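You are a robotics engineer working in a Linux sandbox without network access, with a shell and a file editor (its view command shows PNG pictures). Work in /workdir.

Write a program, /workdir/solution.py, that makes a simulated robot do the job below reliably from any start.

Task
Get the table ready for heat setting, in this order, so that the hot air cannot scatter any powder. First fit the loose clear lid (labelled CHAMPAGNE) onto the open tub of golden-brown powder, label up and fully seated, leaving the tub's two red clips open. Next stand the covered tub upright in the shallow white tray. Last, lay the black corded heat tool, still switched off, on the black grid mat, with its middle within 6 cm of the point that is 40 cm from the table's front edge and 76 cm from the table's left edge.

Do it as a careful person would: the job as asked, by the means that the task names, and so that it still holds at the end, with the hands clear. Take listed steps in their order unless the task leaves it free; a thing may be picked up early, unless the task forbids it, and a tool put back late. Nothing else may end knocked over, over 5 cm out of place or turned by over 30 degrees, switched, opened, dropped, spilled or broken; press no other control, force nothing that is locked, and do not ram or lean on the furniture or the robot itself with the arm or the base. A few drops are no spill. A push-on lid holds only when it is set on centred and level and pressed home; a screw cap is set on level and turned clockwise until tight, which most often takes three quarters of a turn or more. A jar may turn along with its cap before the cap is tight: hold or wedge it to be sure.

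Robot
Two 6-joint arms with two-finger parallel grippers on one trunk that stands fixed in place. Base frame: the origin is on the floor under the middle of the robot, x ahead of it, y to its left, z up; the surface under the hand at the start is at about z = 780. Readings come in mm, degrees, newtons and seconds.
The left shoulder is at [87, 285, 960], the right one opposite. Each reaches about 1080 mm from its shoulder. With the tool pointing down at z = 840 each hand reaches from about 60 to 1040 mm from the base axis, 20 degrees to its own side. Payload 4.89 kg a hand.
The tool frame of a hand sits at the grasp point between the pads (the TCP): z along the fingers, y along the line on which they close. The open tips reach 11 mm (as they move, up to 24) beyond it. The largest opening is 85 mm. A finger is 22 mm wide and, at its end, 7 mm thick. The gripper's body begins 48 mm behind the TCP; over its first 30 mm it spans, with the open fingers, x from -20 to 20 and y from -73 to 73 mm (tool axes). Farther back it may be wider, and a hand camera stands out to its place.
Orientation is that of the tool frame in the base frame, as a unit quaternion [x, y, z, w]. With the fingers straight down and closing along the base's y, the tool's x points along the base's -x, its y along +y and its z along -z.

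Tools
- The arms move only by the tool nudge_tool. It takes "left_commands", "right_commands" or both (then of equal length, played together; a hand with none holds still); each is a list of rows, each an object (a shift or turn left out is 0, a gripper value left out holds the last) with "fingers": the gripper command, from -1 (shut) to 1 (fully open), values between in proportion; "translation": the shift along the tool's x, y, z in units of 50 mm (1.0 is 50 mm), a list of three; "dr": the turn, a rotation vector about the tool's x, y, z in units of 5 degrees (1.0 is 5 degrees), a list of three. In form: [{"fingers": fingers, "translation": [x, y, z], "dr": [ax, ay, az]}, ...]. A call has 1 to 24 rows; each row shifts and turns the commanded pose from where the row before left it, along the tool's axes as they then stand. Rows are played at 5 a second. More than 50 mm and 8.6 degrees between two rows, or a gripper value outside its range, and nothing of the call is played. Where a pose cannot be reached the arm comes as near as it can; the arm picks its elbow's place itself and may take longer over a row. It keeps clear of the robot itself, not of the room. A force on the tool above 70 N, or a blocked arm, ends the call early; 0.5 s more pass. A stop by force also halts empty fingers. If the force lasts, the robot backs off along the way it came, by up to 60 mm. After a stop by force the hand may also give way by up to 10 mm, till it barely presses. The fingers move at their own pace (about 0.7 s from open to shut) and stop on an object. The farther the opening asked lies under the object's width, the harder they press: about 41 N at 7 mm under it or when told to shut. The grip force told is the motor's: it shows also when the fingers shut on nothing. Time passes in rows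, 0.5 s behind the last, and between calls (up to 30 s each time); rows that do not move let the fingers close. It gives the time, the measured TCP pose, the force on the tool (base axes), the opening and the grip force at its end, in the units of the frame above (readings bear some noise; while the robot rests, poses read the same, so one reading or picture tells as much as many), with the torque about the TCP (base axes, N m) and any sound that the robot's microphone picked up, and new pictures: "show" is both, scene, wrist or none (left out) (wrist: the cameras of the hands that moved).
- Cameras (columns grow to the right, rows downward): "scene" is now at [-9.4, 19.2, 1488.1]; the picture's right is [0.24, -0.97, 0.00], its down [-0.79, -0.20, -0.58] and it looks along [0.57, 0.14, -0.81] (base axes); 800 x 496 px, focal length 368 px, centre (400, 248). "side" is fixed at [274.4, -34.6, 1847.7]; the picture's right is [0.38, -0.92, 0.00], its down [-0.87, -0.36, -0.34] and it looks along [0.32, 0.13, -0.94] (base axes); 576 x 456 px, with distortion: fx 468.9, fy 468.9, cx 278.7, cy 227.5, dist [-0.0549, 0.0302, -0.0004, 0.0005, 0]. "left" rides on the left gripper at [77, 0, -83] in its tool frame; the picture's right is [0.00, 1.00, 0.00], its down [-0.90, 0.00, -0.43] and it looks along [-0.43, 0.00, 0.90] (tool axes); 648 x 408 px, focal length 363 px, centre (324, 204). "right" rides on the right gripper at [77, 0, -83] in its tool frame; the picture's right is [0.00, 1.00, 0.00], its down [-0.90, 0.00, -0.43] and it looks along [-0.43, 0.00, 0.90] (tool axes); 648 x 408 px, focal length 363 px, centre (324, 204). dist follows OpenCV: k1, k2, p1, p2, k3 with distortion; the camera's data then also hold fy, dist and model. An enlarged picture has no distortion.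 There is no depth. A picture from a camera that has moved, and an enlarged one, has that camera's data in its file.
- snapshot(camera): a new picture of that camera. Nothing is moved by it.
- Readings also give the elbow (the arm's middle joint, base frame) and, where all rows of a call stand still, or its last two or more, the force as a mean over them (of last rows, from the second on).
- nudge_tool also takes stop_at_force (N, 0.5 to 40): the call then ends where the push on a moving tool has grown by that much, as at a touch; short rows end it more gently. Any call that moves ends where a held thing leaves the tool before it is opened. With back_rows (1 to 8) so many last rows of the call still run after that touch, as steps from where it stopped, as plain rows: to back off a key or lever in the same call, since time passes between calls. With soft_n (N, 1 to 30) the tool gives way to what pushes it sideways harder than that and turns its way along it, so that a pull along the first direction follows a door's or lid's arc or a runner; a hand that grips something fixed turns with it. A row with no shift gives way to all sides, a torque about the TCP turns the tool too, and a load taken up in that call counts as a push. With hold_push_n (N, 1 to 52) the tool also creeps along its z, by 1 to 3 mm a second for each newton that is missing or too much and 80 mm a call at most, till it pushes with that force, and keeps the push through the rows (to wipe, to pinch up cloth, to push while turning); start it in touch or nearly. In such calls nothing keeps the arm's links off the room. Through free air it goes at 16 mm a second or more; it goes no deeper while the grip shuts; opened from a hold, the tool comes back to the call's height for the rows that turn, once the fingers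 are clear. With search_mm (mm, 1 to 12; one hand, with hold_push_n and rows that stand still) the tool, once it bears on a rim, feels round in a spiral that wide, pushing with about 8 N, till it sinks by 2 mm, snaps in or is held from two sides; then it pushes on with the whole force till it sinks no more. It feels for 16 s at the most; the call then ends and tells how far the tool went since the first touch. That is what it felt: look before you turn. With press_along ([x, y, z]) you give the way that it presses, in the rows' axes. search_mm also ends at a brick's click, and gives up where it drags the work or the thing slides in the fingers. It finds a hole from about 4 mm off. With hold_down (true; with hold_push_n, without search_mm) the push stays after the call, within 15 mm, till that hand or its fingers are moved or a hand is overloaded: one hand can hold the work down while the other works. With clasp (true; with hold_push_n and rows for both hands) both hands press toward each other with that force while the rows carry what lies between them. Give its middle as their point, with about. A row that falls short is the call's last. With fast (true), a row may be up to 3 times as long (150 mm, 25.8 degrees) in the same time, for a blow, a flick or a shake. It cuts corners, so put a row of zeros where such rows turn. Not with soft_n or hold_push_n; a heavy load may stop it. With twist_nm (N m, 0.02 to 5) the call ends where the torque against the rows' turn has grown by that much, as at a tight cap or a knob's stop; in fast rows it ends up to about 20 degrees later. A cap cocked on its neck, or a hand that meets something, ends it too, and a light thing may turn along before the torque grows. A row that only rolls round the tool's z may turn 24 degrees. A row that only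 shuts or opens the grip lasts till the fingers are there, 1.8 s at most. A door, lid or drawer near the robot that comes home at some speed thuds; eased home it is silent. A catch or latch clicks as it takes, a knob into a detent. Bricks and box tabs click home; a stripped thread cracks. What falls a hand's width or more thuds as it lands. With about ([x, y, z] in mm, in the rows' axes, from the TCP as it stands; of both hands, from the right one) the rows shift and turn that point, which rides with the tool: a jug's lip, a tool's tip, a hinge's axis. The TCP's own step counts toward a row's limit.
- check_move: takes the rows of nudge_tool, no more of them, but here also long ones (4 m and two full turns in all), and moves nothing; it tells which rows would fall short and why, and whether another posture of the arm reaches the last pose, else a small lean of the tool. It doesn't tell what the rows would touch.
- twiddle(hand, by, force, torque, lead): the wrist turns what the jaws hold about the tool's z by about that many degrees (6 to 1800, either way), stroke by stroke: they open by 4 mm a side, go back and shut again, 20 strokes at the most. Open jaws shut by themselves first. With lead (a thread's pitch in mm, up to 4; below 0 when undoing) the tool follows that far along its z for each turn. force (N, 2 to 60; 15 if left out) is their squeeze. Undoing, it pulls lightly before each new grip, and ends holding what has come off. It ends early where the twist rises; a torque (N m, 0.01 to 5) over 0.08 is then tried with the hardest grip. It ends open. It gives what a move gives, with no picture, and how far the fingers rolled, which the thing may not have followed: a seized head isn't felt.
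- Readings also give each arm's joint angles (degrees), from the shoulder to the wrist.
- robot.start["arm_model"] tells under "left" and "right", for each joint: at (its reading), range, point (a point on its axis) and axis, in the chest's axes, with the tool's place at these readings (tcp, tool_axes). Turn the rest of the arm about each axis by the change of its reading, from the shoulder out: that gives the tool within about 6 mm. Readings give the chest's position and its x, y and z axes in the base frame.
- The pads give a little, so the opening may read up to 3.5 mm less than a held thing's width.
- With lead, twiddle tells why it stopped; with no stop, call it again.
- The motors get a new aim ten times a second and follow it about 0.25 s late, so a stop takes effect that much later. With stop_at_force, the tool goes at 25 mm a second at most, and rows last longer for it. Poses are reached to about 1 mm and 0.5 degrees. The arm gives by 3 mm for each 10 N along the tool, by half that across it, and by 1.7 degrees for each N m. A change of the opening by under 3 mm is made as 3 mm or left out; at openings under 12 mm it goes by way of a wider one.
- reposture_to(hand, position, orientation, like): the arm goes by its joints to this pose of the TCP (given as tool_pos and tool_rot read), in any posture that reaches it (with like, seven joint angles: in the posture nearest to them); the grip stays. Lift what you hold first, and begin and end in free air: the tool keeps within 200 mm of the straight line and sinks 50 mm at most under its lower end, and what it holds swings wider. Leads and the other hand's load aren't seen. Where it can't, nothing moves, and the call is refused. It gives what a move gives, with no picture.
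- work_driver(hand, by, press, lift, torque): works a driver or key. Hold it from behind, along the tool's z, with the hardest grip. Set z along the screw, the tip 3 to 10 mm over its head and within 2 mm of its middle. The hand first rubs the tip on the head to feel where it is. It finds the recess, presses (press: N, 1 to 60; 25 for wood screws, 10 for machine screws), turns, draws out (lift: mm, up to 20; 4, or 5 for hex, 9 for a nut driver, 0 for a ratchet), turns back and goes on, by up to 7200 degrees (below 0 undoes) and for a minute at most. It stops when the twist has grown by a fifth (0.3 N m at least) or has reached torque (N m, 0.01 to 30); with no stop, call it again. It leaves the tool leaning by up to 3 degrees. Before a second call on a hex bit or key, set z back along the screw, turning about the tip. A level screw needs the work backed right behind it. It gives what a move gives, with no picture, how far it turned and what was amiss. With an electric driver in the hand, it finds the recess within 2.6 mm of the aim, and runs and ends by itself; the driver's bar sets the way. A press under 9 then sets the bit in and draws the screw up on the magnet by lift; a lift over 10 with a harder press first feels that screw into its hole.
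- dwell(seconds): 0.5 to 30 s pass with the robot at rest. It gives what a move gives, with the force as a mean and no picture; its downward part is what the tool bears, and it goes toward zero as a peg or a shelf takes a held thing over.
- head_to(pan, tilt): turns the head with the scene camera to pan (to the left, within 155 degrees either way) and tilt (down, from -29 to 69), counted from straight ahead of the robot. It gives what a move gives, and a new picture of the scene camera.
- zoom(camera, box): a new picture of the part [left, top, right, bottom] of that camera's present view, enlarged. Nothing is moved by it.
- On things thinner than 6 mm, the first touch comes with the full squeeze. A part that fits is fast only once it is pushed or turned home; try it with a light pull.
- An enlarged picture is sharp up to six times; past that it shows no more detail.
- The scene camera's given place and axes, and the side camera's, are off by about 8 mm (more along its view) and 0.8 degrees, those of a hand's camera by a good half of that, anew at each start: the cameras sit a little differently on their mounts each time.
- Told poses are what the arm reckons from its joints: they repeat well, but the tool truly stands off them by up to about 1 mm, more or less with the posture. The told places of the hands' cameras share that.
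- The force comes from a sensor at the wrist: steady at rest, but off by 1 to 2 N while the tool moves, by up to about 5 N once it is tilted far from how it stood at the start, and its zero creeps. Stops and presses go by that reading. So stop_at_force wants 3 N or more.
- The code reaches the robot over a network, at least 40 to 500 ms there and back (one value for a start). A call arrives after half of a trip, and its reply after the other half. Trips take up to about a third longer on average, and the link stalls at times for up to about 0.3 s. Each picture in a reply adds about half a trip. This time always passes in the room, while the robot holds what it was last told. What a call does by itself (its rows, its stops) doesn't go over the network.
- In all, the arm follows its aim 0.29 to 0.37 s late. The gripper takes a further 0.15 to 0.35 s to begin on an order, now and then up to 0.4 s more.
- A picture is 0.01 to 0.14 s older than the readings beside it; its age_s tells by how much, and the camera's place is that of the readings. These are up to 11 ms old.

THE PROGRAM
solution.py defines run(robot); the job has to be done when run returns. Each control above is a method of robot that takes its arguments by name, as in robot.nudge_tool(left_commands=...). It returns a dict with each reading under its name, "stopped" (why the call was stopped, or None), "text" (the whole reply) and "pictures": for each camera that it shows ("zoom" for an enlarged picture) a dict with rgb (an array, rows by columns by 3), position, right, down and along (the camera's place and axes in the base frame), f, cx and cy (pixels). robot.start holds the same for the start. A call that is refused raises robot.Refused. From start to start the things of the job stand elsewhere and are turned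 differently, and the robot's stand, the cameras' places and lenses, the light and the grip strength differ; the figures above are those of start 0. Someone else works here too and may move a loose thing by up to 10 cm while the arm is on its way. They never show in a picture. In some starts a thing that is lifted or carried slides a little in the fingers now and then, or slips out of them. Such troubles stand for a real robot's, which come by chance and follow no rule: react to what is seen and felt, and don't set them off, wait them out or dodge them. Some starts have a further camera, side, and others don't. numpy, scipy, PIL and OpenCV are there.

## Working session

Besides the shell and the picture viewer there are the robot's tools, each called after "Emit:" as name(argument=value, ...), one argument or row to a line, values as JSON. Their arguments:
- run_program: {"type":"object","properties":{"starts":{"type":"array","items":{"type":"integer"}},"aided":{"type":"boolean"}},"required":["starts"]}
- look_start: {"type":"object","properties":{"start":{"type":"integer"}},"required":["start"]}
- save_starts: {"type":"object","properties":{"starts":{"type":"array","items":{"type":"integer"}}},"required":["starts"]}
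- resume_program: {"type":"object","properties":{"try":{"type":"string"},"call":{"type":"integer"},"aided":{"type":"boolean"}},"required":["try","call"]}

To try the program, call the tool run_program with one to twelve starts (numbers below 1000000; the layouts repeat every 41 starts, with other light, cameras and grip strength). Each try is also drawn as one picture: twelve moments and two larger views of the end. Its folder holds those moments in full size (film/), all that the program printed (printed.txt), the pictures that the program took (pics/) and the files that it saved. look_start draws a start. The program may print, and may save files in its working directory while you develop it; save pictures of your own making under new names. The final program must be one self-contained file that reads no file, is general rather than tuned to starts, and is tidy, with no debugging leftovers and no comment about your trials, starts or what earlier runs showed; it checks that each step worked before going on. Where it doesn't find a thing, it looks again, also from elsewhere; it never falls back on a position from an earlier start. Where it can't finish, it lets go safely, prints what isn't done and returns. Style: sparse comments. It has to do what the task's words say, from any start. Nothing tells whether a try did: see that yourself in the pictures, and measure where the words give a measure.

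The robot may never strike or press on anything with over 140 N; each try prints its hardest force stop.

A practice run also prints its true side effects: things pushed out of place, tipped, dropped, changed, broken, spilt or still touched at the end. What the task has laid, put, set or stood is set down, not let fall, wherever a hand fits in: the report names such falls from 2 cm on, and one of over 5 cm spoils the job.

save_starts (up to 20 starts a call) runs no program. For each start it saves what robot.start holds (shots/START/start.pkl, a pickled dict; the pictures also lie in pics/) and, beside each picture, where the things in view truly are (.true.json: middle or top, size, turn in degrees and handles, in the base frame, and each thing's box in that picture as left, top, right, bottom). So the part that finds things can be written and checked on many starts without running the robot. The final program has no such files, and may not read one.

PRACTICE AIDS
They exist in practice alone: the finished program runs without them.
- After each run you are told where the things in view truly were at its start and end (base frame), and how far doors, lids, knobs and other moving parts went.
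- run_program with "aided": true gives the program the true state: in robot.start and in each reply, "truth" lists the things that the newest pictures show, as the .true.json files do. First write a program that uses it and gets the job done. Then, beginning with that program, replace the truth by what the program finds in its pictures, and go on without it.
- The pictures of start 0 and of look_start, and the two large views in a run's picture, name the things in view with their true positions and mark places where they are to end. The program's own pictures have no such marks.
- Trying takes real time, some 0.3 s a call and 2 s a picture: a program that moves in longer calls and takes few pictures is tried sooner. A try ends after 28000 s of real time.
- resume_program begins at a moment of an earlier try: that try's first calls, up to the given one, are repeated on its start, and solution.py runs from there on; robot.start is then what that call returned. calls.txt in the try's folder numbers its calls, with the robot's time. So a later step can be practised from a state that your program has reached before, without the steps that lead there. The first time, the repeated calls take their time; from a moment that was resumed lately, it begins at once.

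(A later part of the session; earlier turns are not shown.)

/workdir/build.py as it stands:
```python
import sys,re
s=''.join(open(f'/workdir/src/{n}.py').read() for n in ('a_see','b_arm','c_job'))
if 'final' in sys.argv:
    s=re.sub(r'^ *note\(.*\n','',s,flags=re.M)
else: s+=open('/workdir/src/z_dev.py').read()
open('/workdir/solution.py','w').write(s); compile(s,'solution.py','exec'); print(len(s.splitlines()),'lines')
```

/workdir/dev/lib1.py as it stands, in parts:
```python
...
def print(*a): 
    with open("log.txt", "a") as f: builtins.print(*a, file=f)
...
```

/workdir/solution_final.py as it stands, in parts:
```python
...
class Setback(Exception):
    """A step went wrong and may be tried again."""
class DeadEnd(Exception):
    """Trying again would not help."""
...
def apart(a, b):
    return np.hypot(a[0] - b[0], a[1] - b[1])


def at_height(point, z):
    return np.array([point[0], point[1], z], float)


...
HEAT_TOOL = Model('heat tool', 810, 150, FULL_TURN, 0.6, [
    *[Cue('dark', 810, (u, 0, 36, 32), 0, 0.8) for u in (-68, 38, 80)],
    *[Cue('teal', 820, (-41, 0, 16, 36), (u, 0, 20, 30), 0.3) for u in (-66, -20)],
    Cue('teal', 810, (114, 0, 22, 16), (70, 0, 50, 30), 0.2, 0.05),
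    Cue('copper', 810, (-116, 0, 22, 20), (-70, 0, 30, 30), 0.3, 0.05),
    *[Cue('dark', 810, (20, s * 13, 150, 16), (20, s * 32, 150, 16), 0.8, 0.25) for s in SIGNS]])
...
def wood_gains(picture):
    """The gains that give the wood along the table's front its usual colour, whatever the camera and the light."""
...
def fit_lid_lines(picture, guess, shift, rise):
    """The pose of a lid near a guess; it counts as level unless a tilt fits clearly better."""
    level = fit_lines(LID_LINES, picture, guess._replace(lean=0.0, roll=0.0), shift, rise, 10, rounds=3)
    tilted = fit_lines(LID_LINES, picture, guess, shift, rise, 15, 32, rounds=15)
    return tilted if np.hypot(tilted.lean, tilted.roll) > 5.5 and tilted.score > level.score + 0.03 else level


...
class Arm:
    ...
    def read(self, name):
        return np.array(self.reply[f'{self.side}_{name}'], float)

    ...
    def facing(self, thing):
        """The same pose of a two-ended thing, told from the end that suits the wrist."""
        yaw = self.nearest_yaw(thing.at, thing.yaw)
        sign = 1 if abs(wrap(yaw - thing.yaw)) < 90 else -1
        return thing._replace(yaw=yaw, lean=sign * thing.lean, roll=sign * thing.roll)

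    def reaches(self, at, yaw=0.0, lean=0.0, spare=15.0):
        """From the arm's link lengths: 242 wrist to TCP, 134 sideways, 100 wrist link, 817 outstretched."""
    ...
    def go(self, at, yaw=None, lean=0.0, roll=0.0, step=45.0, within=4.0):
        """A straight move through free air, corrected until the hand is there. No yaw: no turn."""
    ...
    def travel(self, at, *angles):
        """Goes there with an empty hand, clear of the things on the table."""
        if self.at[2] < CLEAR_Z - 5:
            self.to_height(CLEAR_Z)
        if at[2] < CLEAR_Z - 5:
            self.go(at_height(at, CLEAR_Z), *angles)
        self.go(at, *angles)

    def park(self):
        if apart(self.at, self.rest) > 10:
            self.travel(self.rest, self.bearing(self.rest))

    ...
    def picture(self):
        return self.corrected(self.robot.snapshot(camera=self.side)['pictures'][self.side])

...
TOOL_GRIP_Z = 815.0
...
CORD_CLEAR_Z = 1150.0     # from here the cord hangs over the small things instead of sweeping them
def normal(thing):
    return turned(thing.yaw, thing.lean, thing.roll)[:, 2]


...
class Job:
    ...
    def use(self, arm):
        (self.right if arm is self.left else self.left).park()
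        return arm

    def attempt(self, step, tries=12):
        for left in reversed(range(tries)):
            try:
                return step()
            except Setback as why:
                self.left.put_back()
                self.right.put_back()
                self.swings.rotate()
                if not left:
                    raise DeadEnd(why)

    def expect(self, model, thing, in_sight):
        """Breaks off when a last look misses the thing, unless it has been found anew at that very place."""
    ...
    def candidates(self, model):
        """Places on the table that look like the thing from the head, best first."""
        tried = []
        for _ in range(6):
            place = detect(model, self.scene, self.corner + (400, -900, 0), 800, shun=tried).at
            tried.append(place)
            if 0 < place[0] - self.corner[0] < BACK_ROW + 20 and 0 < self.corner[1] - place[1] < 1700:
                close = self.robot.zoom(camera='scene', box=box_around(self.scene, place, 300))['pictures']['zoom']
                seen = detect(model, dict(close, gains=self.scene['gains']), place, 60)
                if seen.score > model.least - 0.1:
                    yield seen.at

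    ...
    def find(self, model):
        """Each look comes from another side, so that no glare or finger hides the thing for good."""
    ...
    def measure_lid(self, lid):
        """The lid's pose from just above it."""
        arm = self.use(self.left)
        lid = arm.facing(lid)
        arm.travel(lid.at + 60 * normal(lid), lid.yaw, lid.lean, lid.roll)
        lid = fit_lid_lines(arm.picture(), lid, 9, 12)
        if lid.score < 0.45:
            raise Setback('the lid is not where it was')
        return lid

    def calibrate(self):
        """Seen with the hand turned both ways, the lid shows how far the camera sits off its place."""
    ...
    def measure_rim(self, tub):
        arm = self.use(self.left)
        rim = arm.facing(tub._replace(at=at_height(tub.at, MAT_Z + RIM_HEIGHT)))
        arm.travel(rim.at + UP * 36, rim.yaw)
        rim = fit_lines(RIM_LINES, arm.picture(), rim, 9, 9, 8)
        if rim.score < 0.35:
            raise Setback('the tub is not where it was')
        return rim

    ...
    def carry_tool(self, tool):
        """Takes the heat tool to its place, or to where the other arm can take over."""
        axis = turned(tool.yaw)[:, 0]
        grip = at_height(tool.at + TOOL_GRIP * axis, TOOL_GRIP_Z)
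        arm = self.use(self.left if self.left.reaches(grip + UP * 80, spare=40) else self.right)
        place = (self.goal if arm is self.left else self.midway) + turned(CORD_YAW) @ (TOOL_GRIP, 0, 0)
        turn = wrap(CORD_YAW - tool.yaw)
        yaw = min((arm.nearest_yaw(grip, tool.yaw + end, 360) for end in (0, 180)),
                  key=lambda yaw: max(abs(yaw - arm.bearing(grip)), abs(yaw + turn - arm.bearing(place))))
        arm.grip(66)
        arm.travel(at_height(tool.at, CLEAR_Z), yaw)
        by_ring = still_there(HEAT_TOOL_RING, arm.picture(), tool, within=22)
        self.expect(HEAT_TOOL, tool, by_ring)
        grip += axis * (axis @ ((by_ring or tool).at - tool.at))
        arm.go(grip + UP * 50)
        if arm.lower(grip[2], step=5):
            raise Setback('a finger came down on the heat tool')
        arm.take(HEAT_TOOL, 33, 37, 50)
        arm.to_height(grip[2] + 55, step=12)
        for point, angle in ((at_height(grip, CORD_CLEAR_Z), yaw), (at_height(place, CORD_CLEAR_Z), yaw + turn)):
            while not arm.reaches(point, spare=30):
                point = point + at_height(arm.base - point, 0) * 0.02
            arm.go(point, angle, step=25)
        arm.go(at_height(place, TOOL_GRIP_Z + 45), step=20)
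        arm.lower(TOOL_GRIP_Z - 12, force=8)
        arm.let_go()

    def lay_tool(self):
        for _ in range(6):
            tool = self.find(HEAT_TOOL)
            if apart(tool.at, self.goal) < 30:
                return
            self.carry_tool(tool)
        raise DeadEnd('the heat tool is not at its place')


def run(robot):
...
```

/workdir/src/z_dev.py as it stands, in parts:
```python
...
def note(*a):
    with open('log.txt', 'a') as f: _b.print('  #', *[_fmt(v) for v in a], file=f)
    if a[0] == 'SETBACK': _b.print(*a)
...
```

```bash
cd /workdir && python3 - <<'EOF'
def sub(path, old, new):
    s=open(path).read(); assert s.count(old)==1,(path,old,s.count(old)); open(path,'w').write(s.replace(old,new))
p='src/c_job.py'
sub(p,"""                    raise DeadEnd(why)
""","""                    raise DeadEnd(why)
                print(f'Trying again: {why}.')
""")
sub(p,'''        """The lid's pose from just above it."""
        arm = self.use(self.left)
        lid = arm.facing(lid)
        arm.travel(lid.at + 60 * normal(lid), lid.yaw, lid.lean, lid.roll)
        lid = fit_lid_lines(arm.picture(), lid, 9, 12)
        note('lid', lid)
        if lid.score < 0.45:
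            raise Setback('the lid is not where it was')
        return lid
''','''        """The lid's pose from just above it; a look that shifts it much is repeated from the better place."""
        arm = self.use(self.left)
        for _ in range(3):
            guess = arm.facing(lid)
            arm.travel(guess.at + 60 * normal(guess), guess.yaw, guess.lean, guess.roll)
            lid = fit_lid_lines(arm.picture(), guess, 9, 12)
            note('lid', lid)
            if lid.score < 0.45:
                raise Setback('the lid is not where it was')
            if np.linalg.norm(lid.at - guess.at) < 7:
                break
        return lid
''')
sub(p,"""rim, 9, 9, 8)
        note('rim', rim)
        if rim.score < 0.35:""","""rim, 12, 9, 25, rounds=10)
        note('rim', rim)
        if rim.score < 0.5:""")
sub(p,"""        for point, angle in ((at_height(grip, CORD_CLEAR_Z), yaw), (at_height(place, CORD_CLEAR_Z), yaw + turn)):
            while not arm.reaches(point, spare=30):
                point = point + at_height(arm.base - point, 0) * 0.02
            arm.go(point, angle, step=25)
        arm.go(at_height(place, TOOL_GRIP_Z + 45), step=20)
""","""        if apart(grip, place) > 80 or abs(turn) > 30:
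            for point, angle in ((at_height(grip, CORD_CLEAR_Z), yaw), (at_height(place, CORD_CLEAR_Z), yaw + turn)):
                while not arm.reaches(point, spare=30):
                    point = point + at_height(arm.base - point, 0) * 0.02
                arm.go(point, angle, step=25)
        arm.go(at_height(place, TOOL_GRIP_Z + 45), yaw + turn, step=20)
""")
sub(p,"""        for _ in range(6):
            tool = self.find(HEAT_TOOL)
            if apart(tool.at, self.goal) < 30:
                return
            self.carry_tool(tool)
""","""        tool = self.find(HEAT_TOOL)
        for _ in range(5):
            self.carry_tool(tool)
            tool = self.find(HEAT_TOOL)
            if apart(tool.at, self.goal) < 30:
                return
""")
EOF
python3 build.py final; awk 'length>120' solution.py; diff solution_final.py solution.py; tail -3 runs/026_start4179/calls.txt
cp solution.py solution_v2.py
# practice the short re-laying move from the end of an earlier try
cat >> solution.py <<'EOF'


def run(robot):
    job = Job(robot)
    job.corner, job.goal = np.array([340.0, 1005.0, 780.0]), np.array([740.0, 245.0, 786.0])
    job.midway = np.array([715.0, 30, 786.0])
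    job.last_seen[HEAT_TOOL.name] = np.array([740.0, 245.0, 810.0])
    job.left.gains = wood_gains(job.left.picture())
    job.attempt(job.lay_tool)
    job.left.park()
EOF
```

```text
852 lines
493a494
>                 print(f'Trying again: {why}.')
605c606
<         """The lid's pose from just above it."""
---
>         """The lid's pose from just above it; a look that shifts it much is repeated from the better place."""
607,611c608,615
<         lid = arm.facing(lid)
<         arm.travel(lid.at + 60 * normal(lid), lid.yaw, lid.lean, lid.roll)
<         lid = fit_lid_lines(arm.picture(), lid, 9, 12)
<         if lid.score < 0.45:
<             raise Setback('the lid is not where it was')
---
>         for _ in range(3):
>             guess = arm.facing(lid)
>             arm.travel(guess.at + 60 * normal(guess), guess.yaw, guess.lean, guess.roll)
>             lid = fit_lid_lines(arm.picture(), guess, 9, 12)
>             if lid.score < 0.45:
>                 raise Setback('the lid is not where it was')
>             if np.linalg.norm(lid.at - guess.at) < 7:
>                 break
693,694c697,698
<         rim = fit_lines(RIM_LINES, arm.picture(), rim, 9, 9, 8)
<         if rim.score < 0.35:
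---
>         rim = fit_lines(RIM_LINES, arm.picture(), rim, 12, 9, 25, rounds=10)
>         if rim.score < 0.5:
810,814c814,819
<         for point, angle in ((at_height(grip, CORD_CLEAR_Z), yaw), (at_height(place, CORD_CLEAR_Z), yaw + turn)):
<             while not arm.reaches(point, spare=30):
<                 point = point + at_height(arm.base - point, 0) * 0.02
<             arm.go(point, angle, step=25)
<         arm.go(at_height(place, TOOL_GRIP_Z + 45), step=20)
---
>         if apart(grip, place) > 80 or abs(turn) > 30:
>             for point, angle in ((at_height(grip, CORD_CLEAR_Z), yaw), (at_height(place, CORD_CLEAR_Z), yaw + turn)):
>                 while not arm.reaches(point, spare=30):
>                     point = point + at_height(arm.base - point, 0) * 0.02
>                 arm.go(point, angle, step=25)
>         arm.go(at_height(place, TOOL_GRIP_Z + 45), yaw + turn, step=20)
819c824,826
<         for _ in range(6):
---
>         tool = self.find(HEAT_TOOL)
>         for _ in range(5):
>             self.carry_tool(tool)
823d829
<             self.carry_tool(tool)
109 233.4 s nudge_tool
110 233.7 s snapshot
111 238.9 s nudge_tool
```

Emit:
resume_program(
  try="026_start4179",
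  call=111,
)

```text
start 4179: the program ran to its end; ended at 277 s after 18 calls; force stops 0; side effects: none; picture: runs/027_start4179/film.png
truly, at the start (base frame, mm): champagne powder tub middle [787.0, 98.0, 807.0], turned 155.0 degrees; powder catch tray middle [496.0, 371.0, 791.0], turned 79.0 degrees; heat tool middle [499.0, -219.0, 805.0], turned -144.0 degrees; glass mat top [740.0, 245.0, 786.0], turned -90.0 degrees; heat tool switch middle [497.0, -220.0, 835.0], slid to 0.0 (shut 0.0, open 8.0); powder spoon middle [650.0, -185.0, 787.0], turned 82.0 degrees; champagne tub lid middle [520.0, 0.0, 786.0], turned -65.0 degrees; thank you stamp middle [700.0, 469.0, 788.0], turned -90.0 degrees; big dandelion stamp middle [729.0, 419.0, 788.0], turned -90.0 degrees; second dandelion stamp middle [730.0, 438.0, 788.0], turned -90.0 degrees; right clip middle [739.0, 120.0, 816.0], turned to 96.0 degrees (shut 0.0, open 95.0); clear stamp sheet middle [758.0, 467.0, 786.0], turned -66.0 degrees; fine brush middle [635.0, -360.0, 786.0], turned -88.0 degrees; blank black card middle [665.0, 585.0, 780.0], its own corners [[630.0, 624.0, 780.0], [634.0, 542.0, 780.0], [700.0, 546.0, 780.0], [696.0, 628.0, 780.0]], 100% lying open; flower mug sticker middle [842.0, 368.0, 788.0], turned -90.0 degrees; clear ink lid middle [845.0, -185.0, 793.0], turned -86.0 degrees
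truly, at the end (base frame, mm): champagne powder tub middle [495.0, 371.0, 805.0], turned 169.0 degrees; powder catch tray middle [496.0, 371.0, 791.0], turned 79.0 degrees; heat tool middle [738.0, 251.0, 811.0], turned -76.0 degrees; glass mat top [740.0, 245.0, 786.0], turned -90.0 degrees; kraft gift tag middle [660.0, 815.0, 780.0], its own corners [[635.0, 841.0, 780.0], [640.0, 771.0, 780.0], [686.0, 775.0, 780.0], [681.0, 844.0, 780.0]], 100% lying open; blank cream card middle [665.0, 700.0, 780.0], its own corners [[635.0, 747.0, 780.0], [629.0, 657.0, 780.0], [695.0, 653.0, 780.0], [701.0, 742.0, 780.0]], 100% lying open; white gift tag middle [660.0, 925.0, 780.0], its own corners [[640.0, 955.0, 780.0], [634.0, 885.0, 780.0], [679.0, 881.0, 780.0], [686.0, 951.0, 780.0]], 100% lying open; fine brush middle [635.0, -360.0, 785.0], turned -88.0 degrees
truly, parts that move: heat tool switch slides from 0 (shut) to 8 (open) mm: 0 at the start, 0 to 0 on the way, 0 at the end; right clip turns from 0 (shut) to 95 (open) degrees: 96 at the start, 96 to 96 on the way, 96 at the end; left clip turns from 0 (shut) to 95 (open) degrees: 62 at the start, 62 to 64.7 on the way, 64.7 at the end; buttons tub left clip turns from 0 (shut) to 95 (open) degrees: -0 at the start, -0 to -0 on the way, -0 at the end
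```

```bash
cd /workdir && python3 build.py final && cmp solution.py solution_v2.py && grep -c "^def run" solution.py
```

```text
852 lines
1
```

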